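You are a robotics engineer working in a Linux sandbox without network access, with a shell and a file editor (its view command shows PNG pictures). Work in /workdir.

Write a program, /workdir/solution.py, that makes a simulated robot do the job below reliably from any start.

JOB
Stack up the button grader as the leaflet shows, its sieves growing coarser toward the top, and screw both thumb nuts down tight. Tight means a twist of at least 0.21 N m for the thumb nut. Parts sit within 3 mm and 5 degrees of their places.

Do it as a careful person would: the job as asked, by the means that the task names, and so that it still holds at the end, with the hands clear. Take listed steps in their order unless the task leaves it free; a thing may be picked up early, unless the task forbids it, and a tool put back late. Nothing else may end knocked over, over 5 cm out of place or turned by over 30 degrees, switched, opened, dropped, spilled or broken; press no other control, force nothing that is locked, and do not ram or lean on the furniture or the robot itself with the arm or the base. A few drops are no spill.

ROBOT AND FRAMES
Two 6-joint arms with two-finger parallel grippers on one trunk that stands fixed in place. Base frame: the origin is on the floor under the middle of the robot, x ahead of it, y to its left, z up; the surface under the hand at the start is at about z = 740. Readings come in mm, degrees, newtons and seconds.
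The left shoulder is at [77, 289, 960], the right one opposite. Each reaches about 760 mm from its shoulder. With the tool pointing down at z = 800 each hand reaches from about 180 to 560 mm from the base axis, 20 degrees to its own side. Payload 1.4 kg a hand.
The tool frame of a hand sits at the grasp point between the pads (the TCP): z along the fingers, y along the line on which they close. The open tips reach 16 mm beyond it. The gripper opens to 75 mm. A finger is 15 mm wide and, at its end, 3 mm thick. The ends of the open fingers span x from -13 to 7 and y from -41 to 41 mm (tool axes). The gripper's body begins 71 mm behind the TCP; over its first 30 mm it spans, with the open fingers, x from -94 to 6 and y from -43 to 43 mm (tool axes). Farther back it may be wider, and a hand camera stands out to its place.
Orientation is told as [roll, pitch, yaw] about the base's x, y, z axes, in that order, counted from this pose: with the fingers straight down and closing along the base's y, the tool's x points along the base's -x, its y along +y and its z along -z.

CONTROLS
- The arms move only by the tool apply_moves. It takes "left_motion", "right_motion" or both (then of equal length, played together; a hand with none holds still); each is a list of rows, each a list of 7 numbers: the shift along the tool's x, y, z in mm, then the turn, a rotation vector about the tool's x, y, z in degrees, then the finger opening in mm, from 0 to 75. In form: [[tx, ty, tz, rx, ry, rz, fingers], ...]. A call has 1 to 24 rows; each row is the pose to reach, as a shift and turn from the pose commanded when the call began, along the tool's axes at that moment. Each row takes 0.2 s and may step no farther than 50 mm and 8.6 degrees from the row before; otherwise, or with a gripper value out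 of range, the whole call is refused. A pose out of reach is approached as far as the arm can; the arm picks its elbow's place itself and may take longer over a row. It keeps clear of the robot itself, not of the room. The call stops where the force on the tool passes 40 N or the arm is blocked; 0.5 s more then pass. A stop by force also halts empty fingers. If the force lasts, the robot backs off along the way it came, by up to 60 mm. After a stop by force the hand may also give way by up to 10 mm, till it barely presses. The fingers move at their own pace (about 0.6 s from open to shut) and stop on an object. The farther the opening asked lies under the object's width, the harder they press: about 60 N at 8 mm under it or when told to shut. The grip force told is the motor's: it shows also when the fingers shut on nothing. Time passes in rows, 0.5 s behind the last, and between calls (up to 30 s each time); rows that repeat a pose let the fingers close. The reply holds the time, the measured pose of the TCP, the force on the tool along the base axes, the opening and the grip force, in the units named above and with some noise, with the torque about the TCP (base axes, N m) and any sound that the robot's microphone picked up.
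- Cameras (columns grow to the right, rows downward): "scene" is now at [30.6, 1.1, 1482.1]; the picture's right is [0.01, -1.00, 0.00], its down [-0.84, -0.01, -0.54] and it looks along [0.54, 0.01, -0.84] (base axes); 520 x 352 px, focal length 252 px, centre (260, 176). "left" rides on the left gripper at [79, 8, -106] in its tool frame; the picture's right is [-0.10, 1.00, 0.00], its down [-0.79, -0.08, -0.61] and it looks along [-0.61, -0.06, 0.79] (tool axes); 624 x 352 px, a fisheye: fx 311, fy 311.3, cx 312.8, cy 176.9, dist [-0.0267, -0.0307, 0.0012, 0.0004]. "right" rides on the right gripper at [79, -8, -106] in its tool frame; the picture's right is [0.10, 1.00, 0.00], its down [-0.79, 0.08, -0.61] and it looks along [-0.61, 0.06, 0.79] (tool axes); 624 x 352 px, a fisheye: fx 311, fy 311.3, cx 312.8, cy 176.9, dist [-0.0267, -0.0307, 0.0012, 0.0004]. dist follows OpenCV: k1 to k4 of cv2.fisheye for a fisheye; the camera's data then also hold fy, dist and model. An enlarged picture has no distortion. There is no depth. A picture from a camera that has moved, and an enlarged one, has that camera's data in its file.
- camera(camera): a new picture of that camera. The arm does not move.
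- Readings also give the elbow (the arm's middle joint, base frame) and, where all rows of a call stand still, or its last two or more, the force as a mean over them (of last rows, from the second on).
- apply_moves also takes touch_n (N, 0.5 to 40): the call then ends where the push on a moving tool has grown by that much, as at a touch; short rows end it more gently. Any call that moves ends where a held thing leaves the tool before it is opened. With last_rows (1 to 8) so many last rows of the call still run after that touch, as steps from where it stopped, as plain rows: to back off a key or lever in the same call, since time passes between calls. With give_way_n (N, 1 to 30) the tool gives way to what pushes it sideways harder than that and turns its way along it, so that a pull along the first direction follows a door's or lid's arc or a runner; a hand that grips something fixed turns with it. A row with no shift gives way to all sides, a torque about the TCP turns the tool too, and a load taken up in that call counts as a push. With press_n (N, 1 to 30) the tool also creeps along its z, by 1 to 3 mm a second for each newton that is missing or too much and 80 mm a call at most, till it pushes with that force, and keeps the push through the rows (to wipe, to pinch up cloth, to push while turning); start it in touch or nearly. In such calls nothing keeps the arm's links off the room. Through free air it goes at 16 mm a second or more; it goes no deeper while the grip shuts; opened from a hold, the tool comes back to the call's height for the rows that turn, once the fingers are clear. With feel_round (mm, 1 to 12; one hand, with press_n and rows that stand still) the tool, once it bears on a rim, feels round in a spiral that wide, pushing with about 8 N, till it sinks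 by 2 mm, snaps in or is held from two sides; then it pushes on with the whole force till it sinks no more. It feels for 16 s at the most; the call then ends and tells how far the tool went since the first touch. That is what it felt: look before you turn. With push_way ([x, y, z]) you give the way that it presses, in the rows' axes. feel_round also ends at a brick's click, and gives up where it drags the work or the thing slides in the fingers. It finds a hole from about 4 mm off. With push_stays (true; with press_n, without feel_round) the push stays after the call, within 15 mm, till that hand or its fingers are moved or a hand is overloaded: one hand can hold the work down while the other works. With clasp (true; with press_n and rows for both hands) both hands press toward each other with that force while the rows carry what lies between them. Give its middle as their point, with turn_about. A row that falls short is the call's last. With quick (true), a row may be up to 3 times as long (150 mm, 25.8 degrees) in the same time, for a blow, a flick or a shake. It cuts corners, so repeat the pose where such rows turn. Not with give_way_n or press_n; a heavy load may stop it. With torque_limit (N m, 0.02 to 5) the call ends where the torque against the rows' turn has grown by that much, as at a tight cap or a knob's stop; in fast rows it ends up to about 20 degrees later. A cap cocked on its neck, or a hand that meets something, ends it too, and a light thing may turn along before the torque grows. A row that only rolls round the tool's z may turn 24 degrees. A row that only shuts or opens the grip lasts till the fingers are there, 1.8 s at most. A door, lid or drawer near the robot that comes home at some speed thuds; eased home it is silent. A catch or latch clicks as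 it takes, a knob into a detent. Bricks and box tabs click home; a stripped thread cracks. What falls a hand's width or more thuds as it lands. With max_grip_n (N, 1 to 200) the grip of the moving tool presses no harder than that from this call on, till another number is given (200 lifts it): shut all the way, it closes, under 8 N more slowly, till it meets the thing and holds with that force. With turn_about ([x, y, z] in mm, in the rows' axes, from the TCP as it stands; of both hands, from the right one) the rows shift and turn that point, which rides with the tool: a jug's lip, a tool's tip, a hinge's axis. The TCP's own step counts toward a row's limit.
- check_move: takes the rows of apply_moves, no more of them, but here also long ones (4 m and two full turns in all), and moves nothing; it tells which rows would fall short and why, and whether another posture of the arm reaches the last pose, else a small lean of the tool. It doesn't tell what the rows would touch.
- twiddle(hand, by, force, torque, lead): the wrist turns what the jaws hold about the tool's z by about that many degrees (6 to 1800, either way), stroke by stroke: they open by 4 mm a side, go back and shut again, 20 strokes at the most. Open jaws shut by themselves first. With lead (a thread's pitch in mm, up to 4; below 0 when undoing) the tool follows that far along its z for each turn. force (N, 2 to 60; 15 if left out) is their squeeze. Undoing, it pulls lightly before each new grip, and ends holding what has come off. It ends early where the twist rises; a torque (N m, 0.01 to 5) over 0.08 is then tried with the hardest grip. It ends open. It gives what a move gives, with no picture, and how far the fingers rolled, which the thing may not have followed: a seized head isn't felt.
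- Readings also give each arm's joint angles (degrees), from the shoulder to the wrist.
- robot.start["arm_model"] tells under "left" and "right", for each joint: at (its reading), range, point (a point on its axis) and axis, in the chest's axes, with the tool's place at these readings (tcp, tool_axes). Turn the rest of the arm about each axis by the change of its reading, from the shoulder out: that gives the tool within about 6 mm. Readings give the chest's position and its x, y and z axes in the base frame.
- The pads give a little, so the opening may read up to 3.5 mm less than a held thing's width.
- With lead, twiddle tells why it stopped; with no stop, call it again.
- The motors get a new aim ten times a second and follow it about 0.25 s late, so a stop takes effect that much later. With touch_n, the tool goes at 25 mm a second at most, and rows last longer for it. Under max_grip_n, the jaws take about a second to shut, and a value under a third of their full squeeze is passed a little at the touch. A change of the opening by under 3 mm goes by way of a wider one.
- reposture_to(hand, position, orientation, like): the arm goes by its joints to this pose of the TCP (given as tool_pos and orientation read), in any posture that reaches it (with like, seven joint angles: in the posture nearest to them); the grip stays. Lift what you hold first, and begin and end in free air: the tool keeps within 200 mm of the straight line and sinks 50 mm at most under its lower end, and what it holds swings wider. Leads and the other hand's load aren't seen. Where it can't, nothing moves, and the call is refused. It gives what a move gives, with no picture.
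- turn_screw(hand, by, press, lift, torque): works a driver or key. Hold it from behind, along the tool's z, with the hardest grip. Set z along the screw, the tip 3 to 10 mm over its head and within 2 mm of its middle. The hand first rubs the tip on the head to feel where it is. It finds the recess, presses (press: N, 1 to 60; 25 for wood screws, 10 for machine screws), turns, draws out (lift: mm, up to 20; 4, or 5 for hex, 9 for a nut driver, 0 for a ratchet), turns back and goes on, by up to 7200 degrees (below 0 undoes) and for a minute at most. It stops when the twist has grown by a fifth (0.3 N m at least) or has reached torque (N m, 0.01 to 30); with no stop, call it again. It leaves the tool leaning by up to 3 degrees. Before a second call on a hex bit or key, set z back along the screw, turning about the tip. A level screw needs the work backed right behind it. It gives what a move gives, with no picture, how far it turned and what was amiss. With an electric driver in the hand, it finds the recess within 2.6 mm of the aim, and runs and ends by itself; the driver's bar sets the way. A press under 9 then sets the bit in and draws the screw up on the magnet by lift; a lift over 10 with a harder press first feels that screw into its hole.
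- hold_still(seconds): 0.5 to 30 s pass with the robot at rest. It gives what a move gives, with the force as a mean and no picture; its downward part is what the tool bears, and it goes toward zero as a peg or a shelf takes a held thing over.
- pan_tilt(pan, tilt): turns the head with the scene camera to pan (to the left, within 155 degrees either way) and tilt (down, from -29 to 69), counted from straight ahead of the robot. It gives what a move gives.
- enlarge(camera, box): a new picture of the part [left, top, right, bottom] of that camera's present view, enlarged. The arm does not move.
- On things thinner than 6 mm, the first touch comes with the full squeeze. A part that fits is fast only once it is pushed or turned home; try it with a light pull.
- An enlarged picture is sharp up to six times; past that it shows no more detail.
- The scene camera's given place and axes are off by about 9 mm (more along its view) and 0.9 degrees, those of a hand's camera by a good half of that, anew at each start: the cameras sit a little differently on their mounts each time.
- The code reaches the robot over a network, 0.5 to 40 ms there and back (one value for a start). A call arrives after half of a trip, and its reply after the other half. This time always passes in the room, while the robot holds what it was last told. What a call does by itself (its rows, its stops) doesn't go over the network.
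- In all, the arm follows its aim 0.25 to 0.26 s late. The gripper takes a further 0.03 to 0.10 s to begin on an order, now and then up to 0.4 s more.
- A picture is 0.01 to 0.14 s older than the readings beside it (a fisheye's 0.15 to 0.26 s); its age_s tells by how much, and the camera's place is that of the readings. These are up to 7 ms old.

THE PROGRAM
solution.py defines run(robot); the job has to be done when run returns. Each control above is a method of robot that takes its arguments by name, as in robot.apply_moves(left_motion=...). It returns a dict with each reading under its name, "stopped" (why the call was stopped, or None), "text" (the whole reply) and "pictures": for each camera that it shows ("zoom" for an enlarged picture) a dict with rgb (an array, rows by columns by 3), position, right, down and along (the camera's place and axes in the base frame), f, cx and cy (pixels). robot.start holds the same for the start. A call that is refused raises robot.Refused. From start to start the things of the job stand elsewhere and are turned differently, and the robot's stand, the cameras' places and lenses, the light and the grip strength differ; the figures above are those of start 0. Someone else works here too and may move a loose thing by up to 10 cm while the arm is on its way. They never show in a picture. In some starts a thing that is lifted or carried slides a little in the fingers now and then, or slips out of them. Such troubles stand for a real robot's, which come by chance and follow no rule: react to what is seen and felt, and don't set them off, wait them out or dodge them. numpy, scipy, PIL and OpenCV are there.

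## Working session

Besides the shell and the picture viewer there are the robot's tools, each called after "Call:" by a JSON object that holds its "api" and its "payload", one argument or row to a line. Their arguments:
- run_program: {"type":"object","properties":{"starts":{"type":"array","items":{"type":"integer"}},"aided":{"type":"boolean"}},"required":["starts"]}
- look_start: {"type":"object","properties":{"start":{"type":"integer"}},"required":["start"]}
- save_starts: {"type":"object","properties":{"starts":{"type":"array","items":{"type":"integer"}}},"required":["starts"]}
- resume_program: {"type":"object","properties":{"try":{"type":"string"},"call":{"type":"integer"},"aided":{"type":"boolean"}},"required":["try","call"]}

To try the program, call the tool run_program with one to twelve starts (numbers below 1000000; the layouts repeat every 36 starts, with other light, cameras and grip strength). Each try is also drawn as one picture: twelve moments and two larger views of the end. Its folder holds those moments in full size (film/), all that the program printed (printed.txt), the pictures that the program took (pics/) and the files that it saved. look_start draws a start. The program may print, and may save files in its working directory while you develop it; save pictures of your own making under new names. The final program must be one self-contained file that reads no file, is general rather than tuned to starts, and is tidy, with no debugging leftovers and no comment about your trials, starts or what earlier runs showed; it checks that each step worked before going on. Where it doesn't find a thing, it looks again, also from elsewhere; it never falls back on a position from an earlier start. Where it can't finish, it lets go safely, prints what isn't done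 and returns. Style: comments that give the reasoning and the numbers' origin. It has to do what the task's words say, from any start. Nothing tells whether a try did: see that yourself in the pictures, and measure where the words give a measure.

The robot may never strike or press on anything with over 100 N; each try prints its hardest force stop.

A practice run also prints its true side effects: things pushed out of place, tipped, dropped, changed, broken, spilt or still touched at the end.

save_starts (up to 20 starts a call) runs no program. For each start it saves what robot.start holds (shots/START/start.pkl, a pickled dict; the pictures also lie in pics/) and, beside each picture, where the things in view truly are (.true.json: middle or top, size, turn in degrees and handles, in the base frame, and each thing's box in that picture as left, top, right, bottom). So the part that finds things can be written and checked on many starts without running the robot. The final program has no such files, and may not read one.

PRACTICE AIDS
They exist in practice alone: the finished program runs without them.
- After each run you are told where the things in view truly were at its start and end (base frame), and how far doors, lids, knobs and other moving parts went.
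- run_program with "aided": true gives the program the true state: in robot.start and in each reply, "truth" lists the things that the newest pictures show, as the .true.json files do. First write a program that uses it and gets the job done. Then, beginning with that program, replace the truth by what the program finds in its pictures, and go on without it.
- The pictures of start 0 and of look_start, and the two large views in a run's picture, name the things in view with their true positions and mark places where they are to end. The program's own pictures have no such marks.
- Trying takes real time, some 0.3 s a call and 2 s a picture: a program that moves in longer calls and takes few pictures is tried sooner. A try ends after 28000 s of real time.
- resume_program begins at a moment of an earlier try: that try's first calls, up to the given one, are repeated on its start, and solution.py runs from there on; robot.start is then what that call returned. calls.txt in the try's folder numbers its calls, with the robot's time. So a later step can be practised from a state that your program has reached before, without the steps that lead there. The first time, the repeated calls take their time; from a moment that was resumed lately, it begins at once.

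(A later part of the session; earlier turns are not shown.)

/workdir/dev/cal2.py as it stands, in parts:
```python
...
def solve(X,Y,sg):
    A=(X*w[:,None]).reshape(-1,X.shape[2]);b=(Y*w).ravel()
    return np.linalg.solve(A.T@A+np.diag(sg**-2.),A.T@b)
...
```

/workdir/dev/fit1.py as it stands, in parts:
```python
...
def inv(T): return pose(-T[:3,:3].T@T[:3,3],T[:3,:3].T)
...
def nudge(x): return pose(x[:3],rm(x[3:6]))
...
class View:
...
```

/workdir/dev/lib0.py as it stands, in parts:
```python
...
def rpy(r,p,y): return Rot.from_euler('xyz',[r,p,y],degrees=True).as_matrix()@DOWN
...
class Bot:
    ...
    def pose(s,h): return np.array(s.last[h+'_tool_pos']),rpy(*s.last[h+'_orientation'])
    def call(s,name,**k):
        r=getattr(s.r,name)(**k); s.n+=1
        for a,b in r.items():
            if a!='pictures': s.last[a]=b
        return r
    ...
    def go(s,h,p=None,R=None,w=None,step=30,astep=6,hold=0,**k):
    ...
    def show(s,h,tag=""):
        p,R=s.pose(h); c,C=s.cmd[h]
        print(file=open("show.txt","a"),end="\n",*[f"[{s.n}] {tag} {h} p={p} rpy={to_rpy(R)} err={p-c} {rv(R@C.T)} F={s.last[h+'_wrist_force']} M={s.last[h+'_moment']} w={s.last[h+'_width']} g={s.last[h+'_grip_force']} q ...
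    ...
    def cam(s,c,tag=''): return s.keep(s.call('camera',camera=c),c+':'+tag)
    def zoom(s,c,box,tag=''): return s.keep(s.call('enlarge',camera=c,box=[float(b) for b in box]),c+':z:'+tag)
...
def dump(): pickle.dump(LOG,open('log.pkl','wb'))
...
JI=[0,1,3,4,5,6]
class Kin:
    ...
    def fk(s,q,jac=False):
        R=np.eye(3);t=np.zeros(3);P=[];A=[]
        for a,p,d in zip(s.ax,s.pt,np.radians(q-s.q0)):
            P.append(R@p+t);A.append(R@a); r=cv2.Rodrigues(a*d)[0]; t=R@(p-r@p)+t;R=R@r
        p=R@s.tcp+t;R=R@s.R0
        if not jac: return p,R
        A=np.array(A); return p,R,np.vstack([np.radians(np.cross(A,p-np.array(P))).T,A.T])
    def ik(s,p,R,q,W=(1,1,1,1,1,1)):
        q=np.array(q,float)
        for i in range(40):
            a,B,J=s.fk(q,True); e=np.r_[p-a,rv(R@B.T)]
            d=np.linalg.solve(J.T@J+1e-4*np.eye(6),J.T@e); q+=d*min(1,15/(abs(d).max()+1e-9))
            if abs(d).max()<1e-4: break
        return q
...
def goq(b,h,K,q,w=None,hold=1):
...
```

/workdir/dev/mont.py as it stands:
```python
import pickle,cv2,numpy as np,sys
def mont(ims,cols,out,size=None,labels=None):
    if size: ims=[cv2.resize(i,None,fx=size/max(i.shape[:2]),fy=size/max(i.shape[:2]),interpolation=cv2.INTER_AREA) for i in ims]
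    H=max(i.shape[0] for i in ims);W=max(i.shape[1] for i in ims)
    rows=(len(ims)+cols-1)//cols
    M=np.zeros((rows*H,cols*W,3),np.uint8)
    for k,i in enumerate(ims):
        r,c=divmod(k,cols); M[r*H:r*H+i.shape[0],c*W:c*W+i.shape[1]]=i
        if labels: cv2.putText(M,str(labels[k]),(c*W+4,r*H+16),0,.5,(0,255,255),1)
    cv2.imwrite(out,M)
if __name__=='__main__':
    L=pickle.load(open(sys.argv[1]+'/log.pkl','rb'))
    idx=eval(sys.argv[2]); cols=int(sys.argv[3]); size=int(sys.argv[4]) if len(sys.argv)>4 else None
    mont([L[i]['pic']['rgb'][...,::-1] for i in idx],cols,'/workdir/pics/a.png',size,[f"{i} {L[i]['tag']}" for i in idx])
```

View /workdir/pics/a.png

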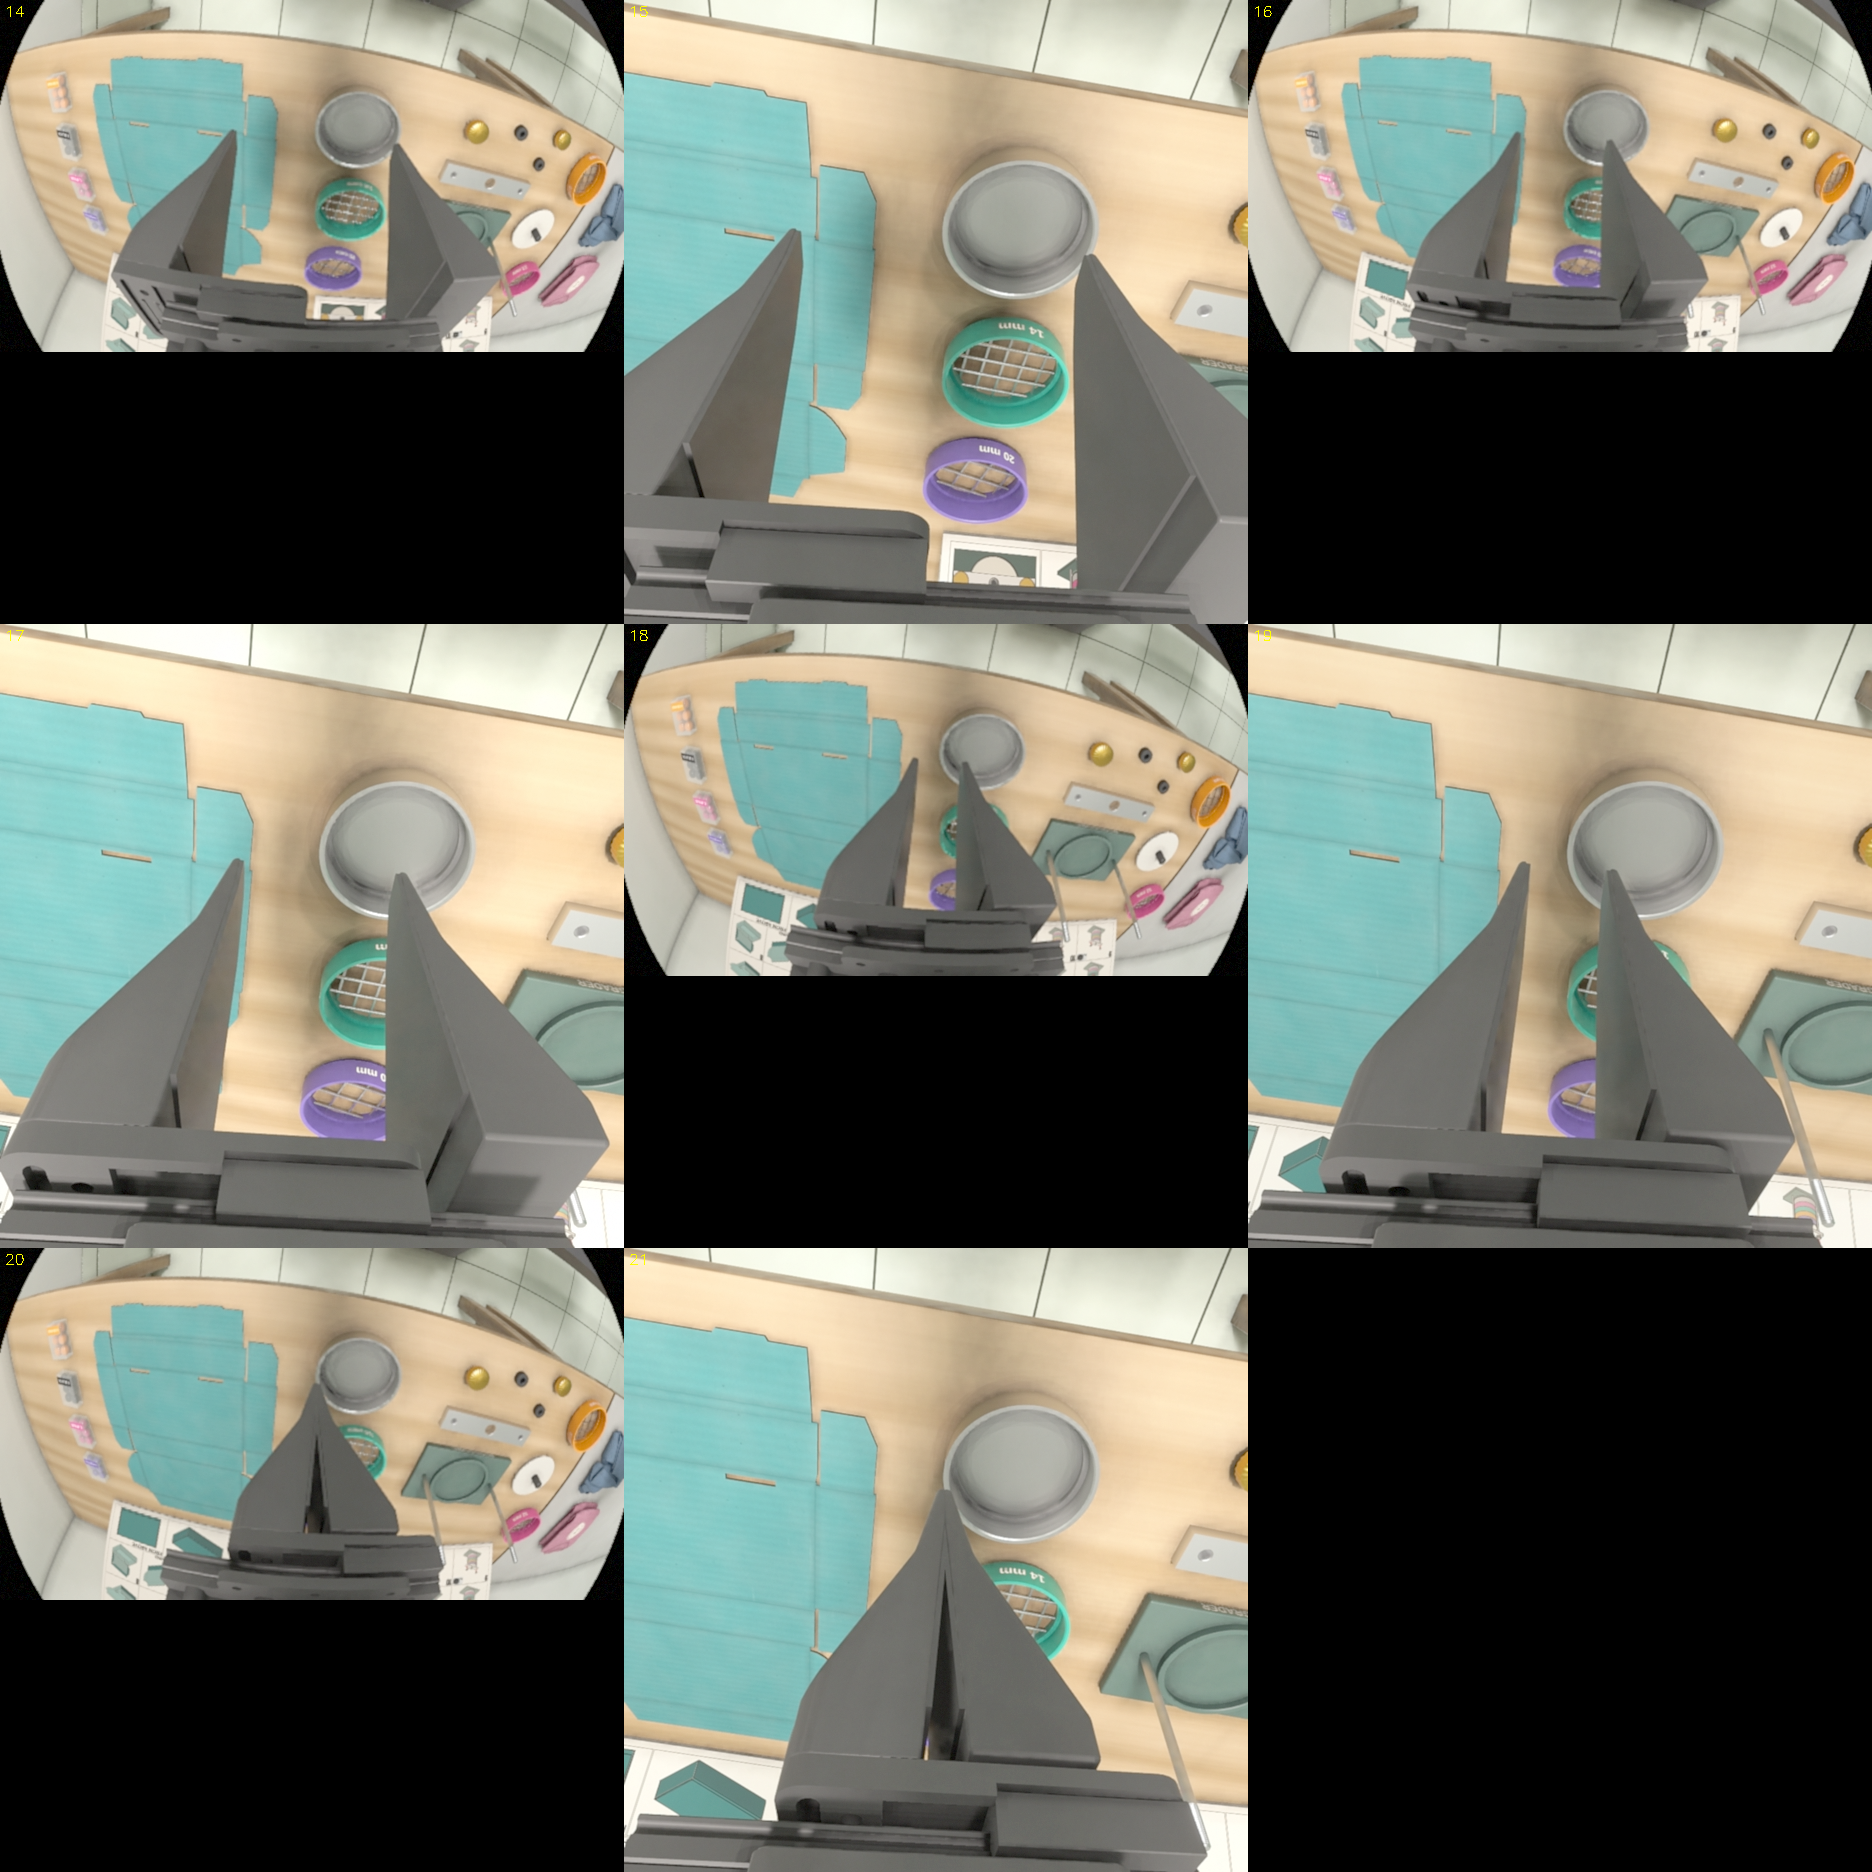

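```bash
cd /workdir; cat dev/e4.py | head -60; cat runs/005_start0/printed.txt | tail -20 | cut -c1-250
```

```text
def run(robot):
    b=Bot(robot); b.scene=robot.start['pictures']['scene']
    try:
        b.call('reposture_to',hand='left',position=[230,470,990],orientation=[0,0,40]);b.call('reposture_to',hand='right',position=[230,-470,990],orientation=[0,0,-40])
        b.cmd={h:b.pose(h) for h in b.cmd}
        b.call('pan_tilt',pan=0,tilt=60); b.scene=b.cam('scene','full')
        zoom_on(b,'scene',[470,0,740],330,'table')
        T={}
        for t in b.last['truth']: T.setdefault(t['name'],[]).append(np.array(t['centre']))
        zoom_on(b,'scene',T['grader base'][0]+[-60,0,-60],170,'base')
        P=T['grader base'][0]
        for h,s in (('left',1),('right',-1)):
            b.go(h,[P[0]-200,P[1]+s*130,960],rpy(0,-20,-s*25),hold=1)
            zoom_on(b,h,P+[-60,0,-70],230,'base')
            b.go(h,[230,s*470,990],rpy(0,0,s*40))
    finally: dump()
[51]  right p=[ 440.8 -111.5  895.4] rpy=[ -0.2 -43.7   0.1] err=[ 0.8 -0.5 -4.6] [-0.14  1.3  -0.04] F=[3.0, 1.7, 0.4] M=[0.01, 0.08, -0.01] w=75.0 g=0.1 q=[32.4, 13.3, 0.0, 117.2, 10.6, 111.8, 24.6]
[52]  right p=[ 534.4 -113.5  853. ] rpy=[ -0.6 -44.9  -0.1] err=[-3.6 -2.5  3. ] [-0.42  0.1  -0.52] F=[-3.8, -1.4, -0.4] M=[-0.03, 0.02, -0.1] w=75.0 g=0.0 q=[25.9, 32.8, 0.0, 100.5, 5.0, 108.5, 19.1]
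[55]  right p=[ 536.1 -109.2  853.6] rpy=[  3.2 -44.5  -3.1] err=[-1.9  1.8  3.6] [ 2.29  0.44 -0.85] F=[-4.1, -3.0, 0.9] M=[0.73, -0.04, 0.02] w=7.4 g=59.9 q=[25.4, 32.9, 0.0, 100.2, 4.8, 106.6, 20.8]
[56]  right p=[ 537.8 -114.2  854.2] rpy=[  5.4 -45.1  -1.6] err=[-0.2 26.8  4.2] [ 3.81 -0.15  2.22] F=[1.6, 6.3, 1.9] M=[-0.02, -0.05, -0.17] w=7.0 g=59.4 q=[23.8, 31.9, 0.0, 102.5, 1.7, 102.6, 18.1]
[{'name': 'grader base', 'centre': [541.0, -43.0, 828.0], 'size': [170.0, 115.0, 175.0], 'yaw': -91.0, 'tilt': 0, 'foot_top_z': [740.0, 915.0]}]
[58]  right p=[ 538.1 -124.7  855.7] rpy=[ 10.  -46.1  -0.1] err=[ 0.1 56.3  5.7] [ 7.   -1.1   7.04] F=[3.5, 12.4, 0.5] M=[-0.23, -0.05, -0.04] w=7.1 g=60.1 q=[20.6, 29.9, 0.0, 106.8, -3.3, 95.1, 14.3]
[{'name': 'grader base', 'centre': [539.0, -49.0, 832.0], 'size': [170.0, 115.0, 175.0], 'yaw': -90.0, 'tilt': 3, 'foot_top_z': [739.0, 924.0]}]
[60]  right p=[ 530.5 -144.7  856.6] rpy=[  5.4 -43.1   1.8] err=[ -7.5  36.3 -23.4] [3.85 1.96 5.55] F=[2.6, 7.1, -7.6] M=[-0.03, -0.12, 0.0] w=7.1 g=59.4 q=[19.4, 28.7, 0.0, 106.0, 2.4, 96.7, 12.8]
[{'name': 'grader base', 'centre': [538.0, -73.0, 828.0], 'size': [170.0, 115.0, 175.0], 'yaw': -95.0, 'tilt': 0, 'foot_top_z': [740.0, 915.0]}]
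[62]  right p=[ 530.4 -144.8  854.5] rpy=[  5.5 -43.4   1.7] err=[-7.6 36.2  4.5] [3.92 1.66 5.53] F=[-0.1, 6.5, 5.0] M=[-0.29, 0.05, 0.05] w=7.1 g=60.3 q=[19.4, 28.8, 0.0, 106.6, 1.3, 96.7, 12.9]
```

```bash
cd /workdir; cat > dev/e6.py <<'E'
def run(robot):
    b=Bot(robot); b.scene=robot.start['pictures']['scene']
    try:
        b.call('reposture_to',hand='left',position=[230,470,990],orientation=[0,0,40]);b.call('reposture_to',hand='right',position=[230,-470,990],orientation=[0,0,-40])
        b.cmd={h:b.pose(h) for h in b.cmd}
        b.call('pan_tilt',pan=0,tilt=60); b.scene=b.cam('scene','full')
        def base(tag):
            t=[t for t in b.last['truth'] if t['name']=='grader base'][0];print(tag,t['centre'],t['yaw'],t['tilt'],b.pose('left')[0],b.cmd['left'][0],b.last['left_wrist_force']);return t
        t=base('start');a=math.radians(t['yaw']);u=np.array([math.cos(a),math.sin(a),0])*67
        if u[1]<0:u=-u
        P=np.array([*t['centre'][:2],740+58.])+u
        h='left';K=Kin(robot.start['arm_model'][h]);R=rpy(0,-60,-15)
        q=K.ik(P-R[:,2]*10+[-70,20,120],R,np.array([20,30,90,50,90,0.]));goq(b,h,K,q)
        b.go(h,P+[-40,10,10],R,hold=1);b.go(h,P+R[:,2]*3,R,hold=1,step=10)
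        b.zoom(h,[132,0,492,330],'rod');b.go(h,w=0,hold=4);b.show(h)
        for i in range(1,9):
            b.go(h,P+[-25*i,0,0],R,step=6);b.show(h);b.cam('scene');base(i)
        p,R=b.pose(h);b.go(h,p,R);b.go(h,w=75,hold=3);b.go(h,p-R[:,2]*60)
        for w in (75,40,12):
            b.go(h,[300,250,900],rpy(0,0,0),w=w,hold=3);b.zoom(h,[192,60,432,300],'fing')
    finally: dump()
E
cat dev/lib0.py dev/e6.py > solution.py
```

```text
(no output)
```

Call:
{"api": "run_program", "payload": {
  "starts": [5],
  "aided": true
}}

```text
start 5: the program ran to its end; ended at 34 s after 34 calls; force stops 0; side effects: grader orange on the floor; picture: runs/008_start5/film.png
truly, at the start (base frame, mm): grader base middle [477.0, 118.0, 828.0], turned -97.0 degrees; catch pan middle [273.0, -113.0, 755.0], turned -153.0 degrees; pink sieve middle [584.0, 307.0, 755.0], turned 148.0 degrees; teal sieve middle [424.0, -86.0, 755.0], turned -86.0 degrees; orange sieve middle [254.0, 270.0, 755.0], turned -86.0 degrees; purple sieve middle [581.0, -136.0, 755.0], turned 8.0 degrees; grader lid middle [390.0, 314.0, 757.0], turned -102.0 degrees; clamp bar middle [606.0, 94.0, 746.0], turned -96.0 degrees; collar middle [266.0, 181.0, 745.0], turned 64.0 degrees; collar middle [260.0, 78.0, 745.0], turned 6.0 degrees; thumb nut middle [345.0, 220.0, 750.0], turned 20.0 degrees; thumb nut middle [265.0, -11.0, 750.0], turned 21.0 degrees; teal box left front ear middle [304.0, -221.0, 741.0], turned to -0.0 degrees (shut 90.0, open 0.0); teal box left side middle [393.0, -221.0, 741.0], turned to 0.0 degrees (shut 90.0, open 0.0); blue t-shirt middle [349.0, 560.0, 762.0], its own corners (two of the hem, then the upper outer ends) [[323.0, 576.0,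 741.0], [366.0, 528.0, 776.0], [363.0, 480.0, 773.0], [313.0, 661.0, 746.0]], the middle of its top edge [452.0, 498.0, 744.0], 25% lying open; teal box left back ear middle [479.0, -221.0, 741.0], turned to 0.0 degrees (shut 90.0, open 0.0)
truly, at the end (base frame, mm): grader base middle [400.0, 137.0, 828.0], turned -56.0 degrees; catch pan middle [273.0, -113.0, 755.0], turned -153.0 degrees; pink sieve middle [584.0, 307.0, 755.0], turned 148.0 degrees; teal sieve middle [424.0, -86.0, 755.0], turned -86.0 degrees; orange sieve middle [510.0, 3.0, 15.0], turned -106.0 degrees; purple sieve middle [581.0, -136.0, 755.0], turned 8.0 degrees; grader lid middle [390.0, 314.0, 757.0], turned -102.0 degrees; clamp bar middle [606.0, 94.0, 746.0], turned -96.0 degrees; collar middle [266.0, 181.0, 745.0], turned 64.0 degrees; collar middle [260.0, 78.0, 745.0], turned 6.0 degrees; thumb nut middle [334.0, 228.0, 750.0], turned 16.0 degrees; thumb nut middle [265.0, -11.0, 750.0], turned 21.0 degrees; teal box right front ear middle [304.0, -479.0, 741.0], turned to -0.0 degrees (shut 90.0, open 0.0); orange button case middle [285.0, -585.0, 750.0], turned -86.0 degrees; teal box inner wall middle [255.0, -350.0, 741.0], turned to -0.0 degrees (shut 90.0, open 0.0); teal box wall top middle [281.0, -350.0, 741.0], turned to -0.0 degrees (shut 90.0, open 0.0)
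truly, parts that move: teal box left front ear turns from 90 (shut) to 0 (open) degrees: -0 at the start, -0 to -0 on the way, -0 at the end; teal box left side turns from 90 (shut) to 0 (open) degrees: 0 at the start, 0 to 0 on the way, 0 at the end; teal box left back ear turns from 90 (shut) to 0 (open) degrees: 0 at the start, 0 to 0 on the way, 0 at the end; teal box right front ear turns from 90 (shut) to 0 (open) degrees: -0 at the start, -0 to -0 on the way, -0 at the end; teal box inner wall turns from 90 (shut) to 0 (open) degrees: -0 at the start, -0 to -0 on the way, -0 at the end; teal box wall top turns from 90 (shut) to 0 (open) degrees: -0 at the start, -0 to -0 on the way, -0 at the end
start [477.0, 118.0, 828.0] -97.0 0 [230.3 471.2 988.7] [230.3 471.1 988.7] [-0.4, -1.4, -2.2]
1 [471.0, 120.0, 828.0] -93.0 0 [472.  180.9 807.9] [460.17 184.5  798.  ] [8.7, -2.7, -0.6]
2 [458.0, 127.0, 828.0] -84.0 0 [447.6 187.1 807.9] [435.17 184.5  798.  ] [7.3, -1.1, -2.4]
3 [444.0, 124.0, 828.0] -74.0 0 [422.4 182.3 807.9] [410.17 184.5  798.  ] [9.8, -4.5, -2.4]
4 [427.0, 127.0, 828.0] -68.0 0 [397.1 182.5 807.9] [385.17 184.5  798.  ] [7.9, -1.4, -2.2]
5 [411.0, 131.0, 828.0] -59.0 0 [372.2 181.4 808. ] [360.17 184.5  798.  ] [9.6, -1.5, -0.5]
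6 [394.0, 134.0, 828.0] -53.0 0 [346.7 181.7 807.3] [335.17 184.5  798.  ] [8.6, -1.4, 0.8]
7 [382.0, 137.0, 828.0] -50.0 0 [332.  181.2 807.5] [310.17 184.5  798.  ] [8.4, -1.3, -0.9]
8 [382.0, 137.0, 828.0] -50.0 0 [332.  181.2 807.5] [285.17 184.5  798.  ] [8.6, -2.5, -0.8]
```

View /workdir/runs/008_start5/film.png

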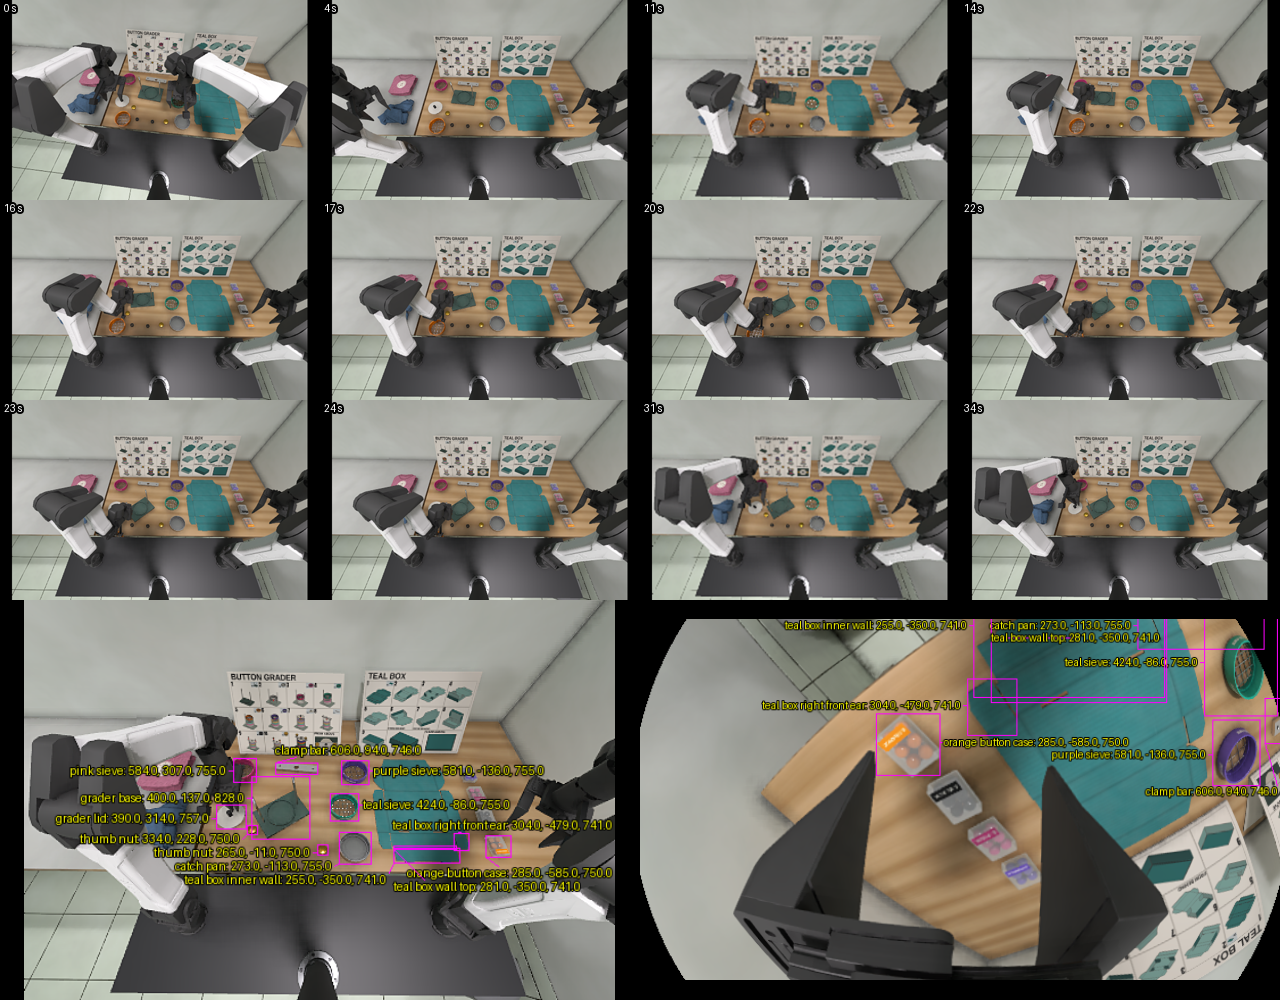

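```bash
cd /workdir; cat runs/008_start5/show.txt | cut -c1-230
```

```text
[9]  left p=[484.6 181.6 807.4] rpy=[  2.4 -61.  -18.1] err=[-3.07 -2.23 10.9 ] [ 0.85 -1.3  -1.01] F=[-8.4, 1.4, 4.4] M=[0.27, -0.69, -0.1] w=7.5 g=55.8 q=[15.9, 28.7, 0.0, 140.4, -50.2, 90.5, -1.1]
[10]  left p=[472.  180.9 807.9] rpy=[  2.8 -62.3 -17.7] err=[11.83 -3.6   9.9 ] [ 0.65 -2.59 -0.25] F=[8.7, -2.7, -0.6] M=[0.41, -0.03, -0.09] w=7.5 g=56.2 q=[17.0, 28.0, 0.0, 144.2, -54.5, 92.2, -0.3]
[12]  left p=[447.6 187.1 807.9] rpy=[  2.6 -62.2 -16. ] err=[12.43  2.6   9.9 ] [ 0.62 -2.46  1.28] F=[7.3, -1.1, -2.4] M=[0.21, -0.73, 0.04] w=7.3 g=55.7 q=[17.9, 25.4, 0.0, 150.1, -57.6, 94.4, 0.9]
[14]  left p=[422.4 182.3 807.9] rpy=[  2.3 -62.  -16.6] err=[12.23 -2.2   9.9 ] [ 0.53 -2.23  0.41] F=[9.8, -4.5, -2.4] M=[0.67, 0.19, 0.19] w=7.5 g=56.1 q=[20.2, 23.0, 0.0, 155.4, -60.3, 95.5, 1.7]
[16]  left p=[397.1 182.5 807.9] rpy=[  2.1 -61.8 -16.4] err=[11.93 -2.    9.9 ] [ 0.5  -2.01  0.44] F=[7.9, -1.4, -2.2] M=[0.34, 0.01, 0.02] w=7.5 g=56.2 q=[22.2, 20.7, 0.0, 160.8, -63.1, 97.2, 2.8]
[18]  left p=[372.2 181.4 808. ] rpy=[  2.2 -61.7 -16.7] err=[12.03 -3.1  10.  ] [ 0.57 -1.93  0.22] F=[9.6, -1.5, -0.5] M=[0.4, 0.09, 0.04] w=7.5 g=55.9 q=[25.0, 18.7, 0.0, 165.9, -65.9, 99.4, 3.9]
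[20]  left p=[346.7 181.7 807.3] rpy=[  1.7 -61.4 -16.1] err=[11.53 -2.8   9.3 ] [ 0.43 -1.57  0.38] F=[8.6, -1.4, 0.8] M=[0.66, 0.66, 0.12] w=7.5 g=55.9 q=[28.2, 16.9, 0.0, 170.9, -68.6, 102.3, 5.9]
[22]  left p=[332.  181.2 807.5] rpy=[  1.7 -61.5 -15.8] err=[21.83 -3.3   9.5 ] [ 0.4  -1.67  0.68] F=[8.4, -1.3, -0.9] M=[0.35, 0.01, -0.04] w=7.3 g=56.1 q=[30.8, 16.1, 0.0, 173.7, -70.3, 104.9, 7.4]
[24]  left p=[332.  181.2 807.5] rpy=[  1.7 -61.5 -15.8] err=[46.83 -3.3   9.5 ] [ 0.4  -1.67  0.68] F=[8.6, -2.5, -0.8] M=[0.31, 0.0, 0.0] w=7.3 g=55.9 q=[30.8, 16.1, 0.0, 173.7, -70.3, 104.9, 7.4]
```

```bash
cd /workdir/dev; cat > fing1.py <<'E'
from fit1 import *
from lib0 import rpy
L=pickle.load(open('../runs/003_start0/log.pkl','rb'))
def cam(i):
    l=L[i];v=View(l['pic']);T=pose(l['read']['right_tool_pos'],rpy(*l['read']['right_orientation']));return v,inv(T)@v.T@nudge([-1.35,2.15,-1.96,-.27,-.14,-.36]),l['read']['right_width']
P=dict(tip=[(15,-1,171,230),(15,1,466,255),(17,-1,238,235),(17,1,401,250),(19,-1,277,239),(19,1,364,246)],
kink=[(15,-1,133,283),(15,1,516,320),(17,-1,198,293),(17,1,435,313),(19,-1,244,299),(19,1,392,307),(21,-1,292,303),(21,1,347,305)],
sh=[(17,-1,52,438),(17,1,593,473),(19,-1,122,441),(19,1,532,473),(21,-1,180,448),(21,1,468,470)],
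corner=[(17,1,609,518),(19,1,543,515),(21,1,476,512)],
padend=[(15,-1,62,443),(15,1,566,478),(17,-1,172,448),(17,1,465,470)],
fartip=[(15,-1,179,262),(15,1,452,285),(17,1,389,281)],
carr=[(15,-1,297,515),(17,-1,420,541),(19,-1,481,531),(21,-1,549,531)],
)
for k,obs in P.items():
    A=np.zeros((3,3));b=np.zeros(3);R=[]
    for i,s,u,v in obs:
        V,M,w=cam(i);d=M[:3,:3]@np.r_[(np.array([u,v])-V.c)/V.f,1];d/=np.linalg.norm(d);o=M[:3,3]-[0,s*w/2,0];m=np.array([1,s,1]);o=o*m;d=d*m
        Q=np.eye(3)-np.outer(d,d);A+=Q;b+=Q@o;R.append((Q,o))
    x=np.linalg.solve(A,b);print(k,x,np.array([np.linalg.norm(Q@(x-o)) for Q,o in R]))
print(cam(15)[1])
E
python3 fing1.py; cd ..; python3 - <<'E'
import sys;sys.path.insert(0,'dev')
from mont import *
L=pickle.load(open(f'runs/003_start0/log.pkl','rb'));L2=pickle.load(open(f'runs/008_start5/log.pkl','rb'))
ims=[cv2.resize((255*(l['pic']['rgb'][...,::-1]/255.)**.6).astype(np.uint8),None,fx=1.4,fy=1.4,interpolation=cv2.INTER_CUBIC) for l in (L[22],L[24],L2[1],L2[-1])]
mont(ims,2,'pics/a.png')
E
```

```text
tip [ 4.14  2.06 17.17] [0.56 0.3  0.45 0.5  0.07 0.51]
kink [ 4.21  6.86 -9.94] [1.7  1.22 1.52 0.61 1.18 0.78 0.6  1.22]
sh [  9.85  22.15 -57.06] [0.29 0.4  0.7  0.39 0.62 0.45]
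corner [ 10.29  21.35 -64.96] [0.16 0.14 0.17]
padend [  1.99   5.53 -51.74] [0.52 0.14 0.28 0.65]
fartip [-4.14 -0.1  14.32] [0.37 0.29 0.41]
carr [  6.99 -33.13 -66.3 ] [0.79 1.78 0.36 0.77]
[[   0.1    -0.78   -0.61   78.47]
 [   0.99    0.08    0.06   -9.03]
 [   0.01   -0.62    0.79 -109.32]
 [   0.      0.      0.      1.  ]]
```

View /workdir/pics/a.png

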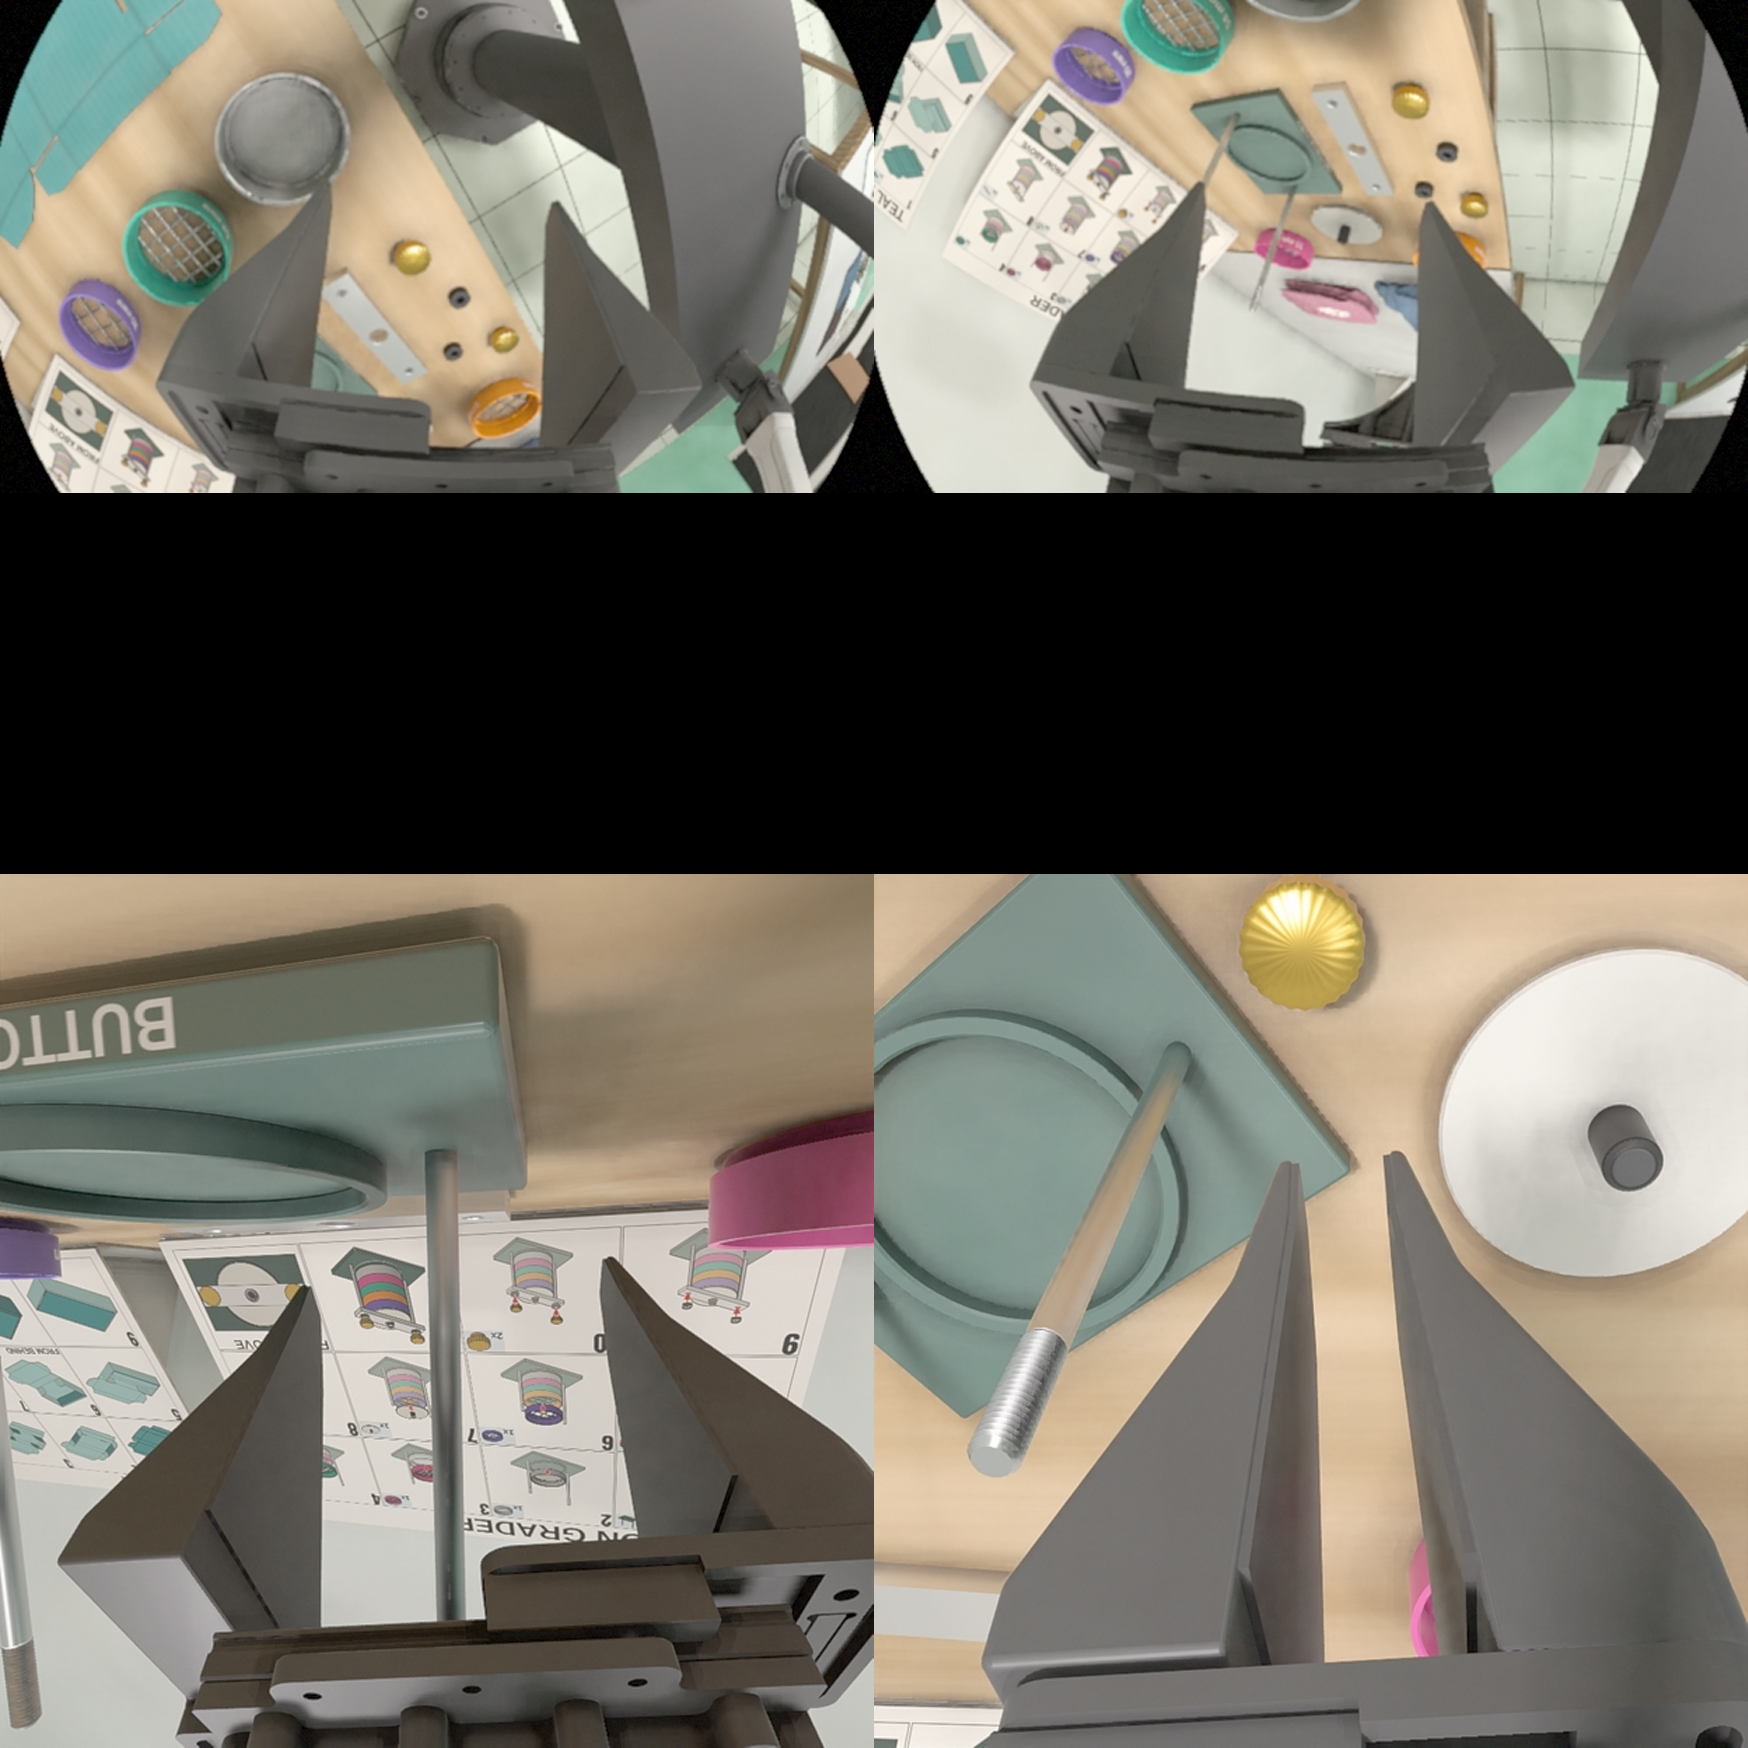

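```bash
cd /workdir/dev; cat > stiff.py <<'E'
from lib0 import *
import re
for s in (0,15):
    L=pickle.load(open(f'../runs/007_start{s}/log.pkl','rb'));M=pickle.load(open(f'../runs/007_start{s}/model.pkl','rb'))
    lines=open(f'../runs/007_start{s}/out.txt').read().splitlines()
    for h in('right','left'):
        K=Kin(M[h]);Q=np.array([[float(x) for x in re.findall(r'\[(.*?)\]',l)[0].split()] for l in lines if l.startswith(h)])
        R=[l['read'] for l in L if l['tag']==h+':z:cal']
        q=np.array([np.array(r[h+'_joint angles'])[JI] for r in R]);lead=Q-q
        tau=[]
        for r,qq in zip(R,q):
            J=K.fk(qq,True)[2];J[:3]=np.degrees(J[:3])/1000;tau.append(-J.T@np.r_[r[h+'_wrist_force'],r[h+'_moment']])
        tau=np.array(tau);d=np.sign(np.diff(q,axis=0));print(s,h)
        for j in range(6):
            big=abs(np.diff(q[:,j]))>2
            A=np.c_[d[big,j],np.ones(big.sum())];c=np.linalg.lstsq(A,lead[1:,j][big],rcond=None)[0]
            k=np.polyfit(lead[:,j],tau[:,j],1)
            print('  j',j+1,'band,bias',c,'res',(lead[1:,j][big]-A@c).std().round(2),'k Nm/deg',k.round(3).tolist(),'res',(tau[:,j]-np.polyval(k,lead[:,j])).std().round(3))
        if s==0 and h=='right':
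            for a,b,c in zip(q[1:],np.diff(q,axis=0),lead[1:]): print(a,b,c)
E
python3 stiff.py
```

```text
0 right
  j 1 band,bias [ 0.11 -0.63] res 0.14 k Nm/deg [0.119, 0.052] res 0.227
  j 2 band,bias [0.69 0.76] res 0.21 k Nm/deg [-0.317, 0.264] res 0.435
  j 3 band,bias [0.52 0.  ] res 0.3 k Nm/deg [1.498, 0.029] res 0.854
  j 4 band,bias [ 0.61 -0.13] res 0.21 k Nm/deg [-0.57, -0.022] res 0.725
  j 5 band,bias [ 0.59 -0.05] res 0.19 k Nm/deg [0.016, 0.03] res 0.104
  j 6 band,bias [ 0.45 -0.32] res 0.2 k Nm/deg [0.059, 0.02] res 0.102
[38.1 21.5 95.2 55.3 96.6 -3. ] [ 32.5  24.  -41.5  29.4  20.4  13.5] [-0.62  1.63 -0.77  0.36  0.59 -0.24]
[ 45.2   9.7 105.8  53.5  77.9 -59.9] [  7.1 -11.8  10.6  -1.8 -18.7 -56.9] [-0.44 -0.24  0.77 -0.56 -0.82 -0.69]
[ 13.3  10.3 110.3  55.1  61.1 -90.8] [-31.9   0.6   4.5   1.6 -16.8 -30.9] [-0.79  1.14  0.21  0.51 -0.11 -0.63]
[ 46.4  27.   84.4  63.1  77.6 -52. ] [ 33.1  16.7 -25.9   8.   16.5  38.8] [-0.51  1.29 -0.09  0.5   0.48  0.24]
[ 41.8  -0.2 124.1  43.6  86.6 -46. ] [ -4.6 -27.2  39.7 -19.5   9.    6. ] [-0.7   0.03  0.95 -0.87  0.53  0.16]
[ 41.2  14.5  96.8  54.   82.4 -32. ] [ -0.6  14.7 -27.3  10.4  -4.2  14. ] [-0.56  1.66 -0.74  0.58 -0.79  0.63]
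[46.3 27.4 79.  68.9 84.4 15.1] [  5.1  12.9 -17.8  14.9   2.   47.1] [-0.17  1.43 -0.29  0.39  0.47  0.3 ]
[47.  28.4 81.9 63.7 89.3 44.2] [ 0.7  1.   2.9 -5.2  4.9 29.1] [-0.34  1.47  0.17 -0.43  0.45  0.09]
[ 37.5  14.9 103.8  50.4  86.  -59.2] [  -9.5  -13.5   21.9  -13.3   -3.3 -103.4] [-0.8  -0.09  0.79 -1.04 -0.48 -0.9 ]
[ 13.8  13.4 104.1  58.   95.1  21.1] [-23.7  -1.5   0.3   7.6   9.1  80.3] [-0.6   0.12  0.08  0.39  0.81  0.35]
[ 48.5  26.3  81.   59.1 106.9  39.5] [ 34.7  12.9 -23.1   1.1  11.8  18.4] [-0.75  1.23 -0.07 -0.2   0.51 -0.22]
[ 48.3  18.4 106.1  36.1 107.4  23.7] [ -0.2  -7.9  25.1 -23.    0.5 -15.8] [-0.82 -0.14  0.23 -0.62 -0.07 -0.7 ]
[ 29.1   2.4 123.5  42.4  87.7   4.3] [-19.2 -16.   17.4   6.3 -19.7 -19.4] [-0.87  0.67  0.02  0.65 -0.68 -0.81]
[ 26.3   9.8 103.5  55.3  99.9  35.4] [ -2.8   7.4 -20.   12.9  12.2  31.1] [-0.83  1.54 -0.8   0.45  0.54  0.01]
[ 38.1  15.8 111.4  27.   81.9 -32.5] [ 11.8   6.    7.9 -28.3 -18.  -67.9] [-0.54  1.35  0.7  -0.77 -1.04 -0.89]
[44.2 28.6 88.7 52.2 93.5 15. ] [  6.1  12.8 -22.7  25.2  11.6  47.5] [-0.37  1.46 -0.6   0.58  0.3   0.25]
[ 18.2  -2.5 119.6  45.3  93.2   2.9] [-26.  -31.1  30.9  -6.9  -0.3 -12.1] [-0.45 -0.13  0.96 -1.08 -0.24 -0.43]
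[ 50.    7.5 120.9  27.9  93.9   3.3] [ 31.8  10.    1.3 -17.4   0.7   0.4] [-0.71  1.56  0.   -0.81  0.16 -0.73]
[ 19.3  13.8  98.8  67.9  77.6 -79. ] [-30.7   6.3 -22.1  40.  -16.3 -82.3] [-0.74  1.46 -0.65  0.49 -0.46 -0.75]
[ 37.2  11.7 122.6  30.6 111.8  53.8] [ 17.9  -2.1  23.8 -37.3  34.2 132.8] [-0.55  0.12  0.48 -0.89  0.55 -0.07]
[ 18.6   1.3 127.1  35.7  95.8  34.9] [-18.6 -10.4   4.5   5.1 -16.  -18.9] [-0.91  0.34  0.46  0.31 -0.73 -0.8 ]
[ 26.6  13.8 114.4  32.3  66.  -40.3] [  8.   12.5 -12.7  -3.4 -29.8 -75.2] [-0.48  1.35 -0.63 -0.13 -0.69 -0.95]
[ 37.1  13.7 114.1  49.1  68.6 -69.4] [ 10.5  -0.1  -0.3  16.8   2.6 -29.1] [-0.55  1.15 -0.54  0.64  0.6  -0.89]
0 left
  j 1 band,bias [ 0.21 -1.09] res 0.18 k Nm/deg [0.268, 0.236] res 0.198
  j 2 band,bias [0.67 0.87] res 0.27 k Nm/deg [-0.274, 0.108] res 0.476
  j 3 band,bias [0.48 0.34] res 0.44 k Nm/deg [0.679, -0.296] res 1.052
  j 4 band,bias [ 0.54 -0.95] res 0.47 k Nm/deg [-0.453, -0.492] res 0.731
  j 5 band,bias [0.49 0.26] res 0.14 k Nm/deg [0.097, -0.003] res 0.083
  j 6 band,bias [ 0.42 -0.91] res 0.25 k Nm/deg [0.104, 0.075] res 0.112
15 right
  j 1 band,bias [ 0.28 -0.61] res 0.22 k Nm/deg [0.314, 0.223] res 0.265
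  j 2 band,bias [0.82 0.81] res 0.31 k Nm/deg [-0.345, 0.189] res 0.48
  j 3 band,bias [ 0.51 -0.17] res 0.57 k Nm/deg [1.352, 0.14] res 0.858
  j 4 band,bias [ 0.57 -0.11] res 0.39 k Nm/deg [-0.802, -0.327] res 0.838
  j 5 band,bias [ 0.49 -0.12] res 0.17 k Nm/deg [0.054, 0.015] res 0.108
  j 6 band,bias [ 0.45 -0.44] res 0.19 k Nm/deg [0.053, 0.002] res 0.112
15 left
  j 1 band,bias [-0.03 -1.2 ] res 0.19 k Nm/deg [-0.115, -0.134] res 0.257
  j 2 band,bias [0.71 0.97] res 0.34 k Nm/deg [-0.421, 0.291] res 0.286
  j 3 band,bias [ 0.75 -0.28] res 0.57 k Nm/deg [1.069, 0.096] res 0.779
  j 4 band,bias [ 1.01 -0.73] res 0.58 k Nm/deg [-0.541, -0.607] res 0.579
  j 5 band,bias [0.44 0.38] res 0.26 k Nm/deg [0.115, -0.048] res 0.116
  j 6 band,bias [ 0.43 -0.97] res 0.37 k Nm/deg [0.085, 0.098] res 0.101
```

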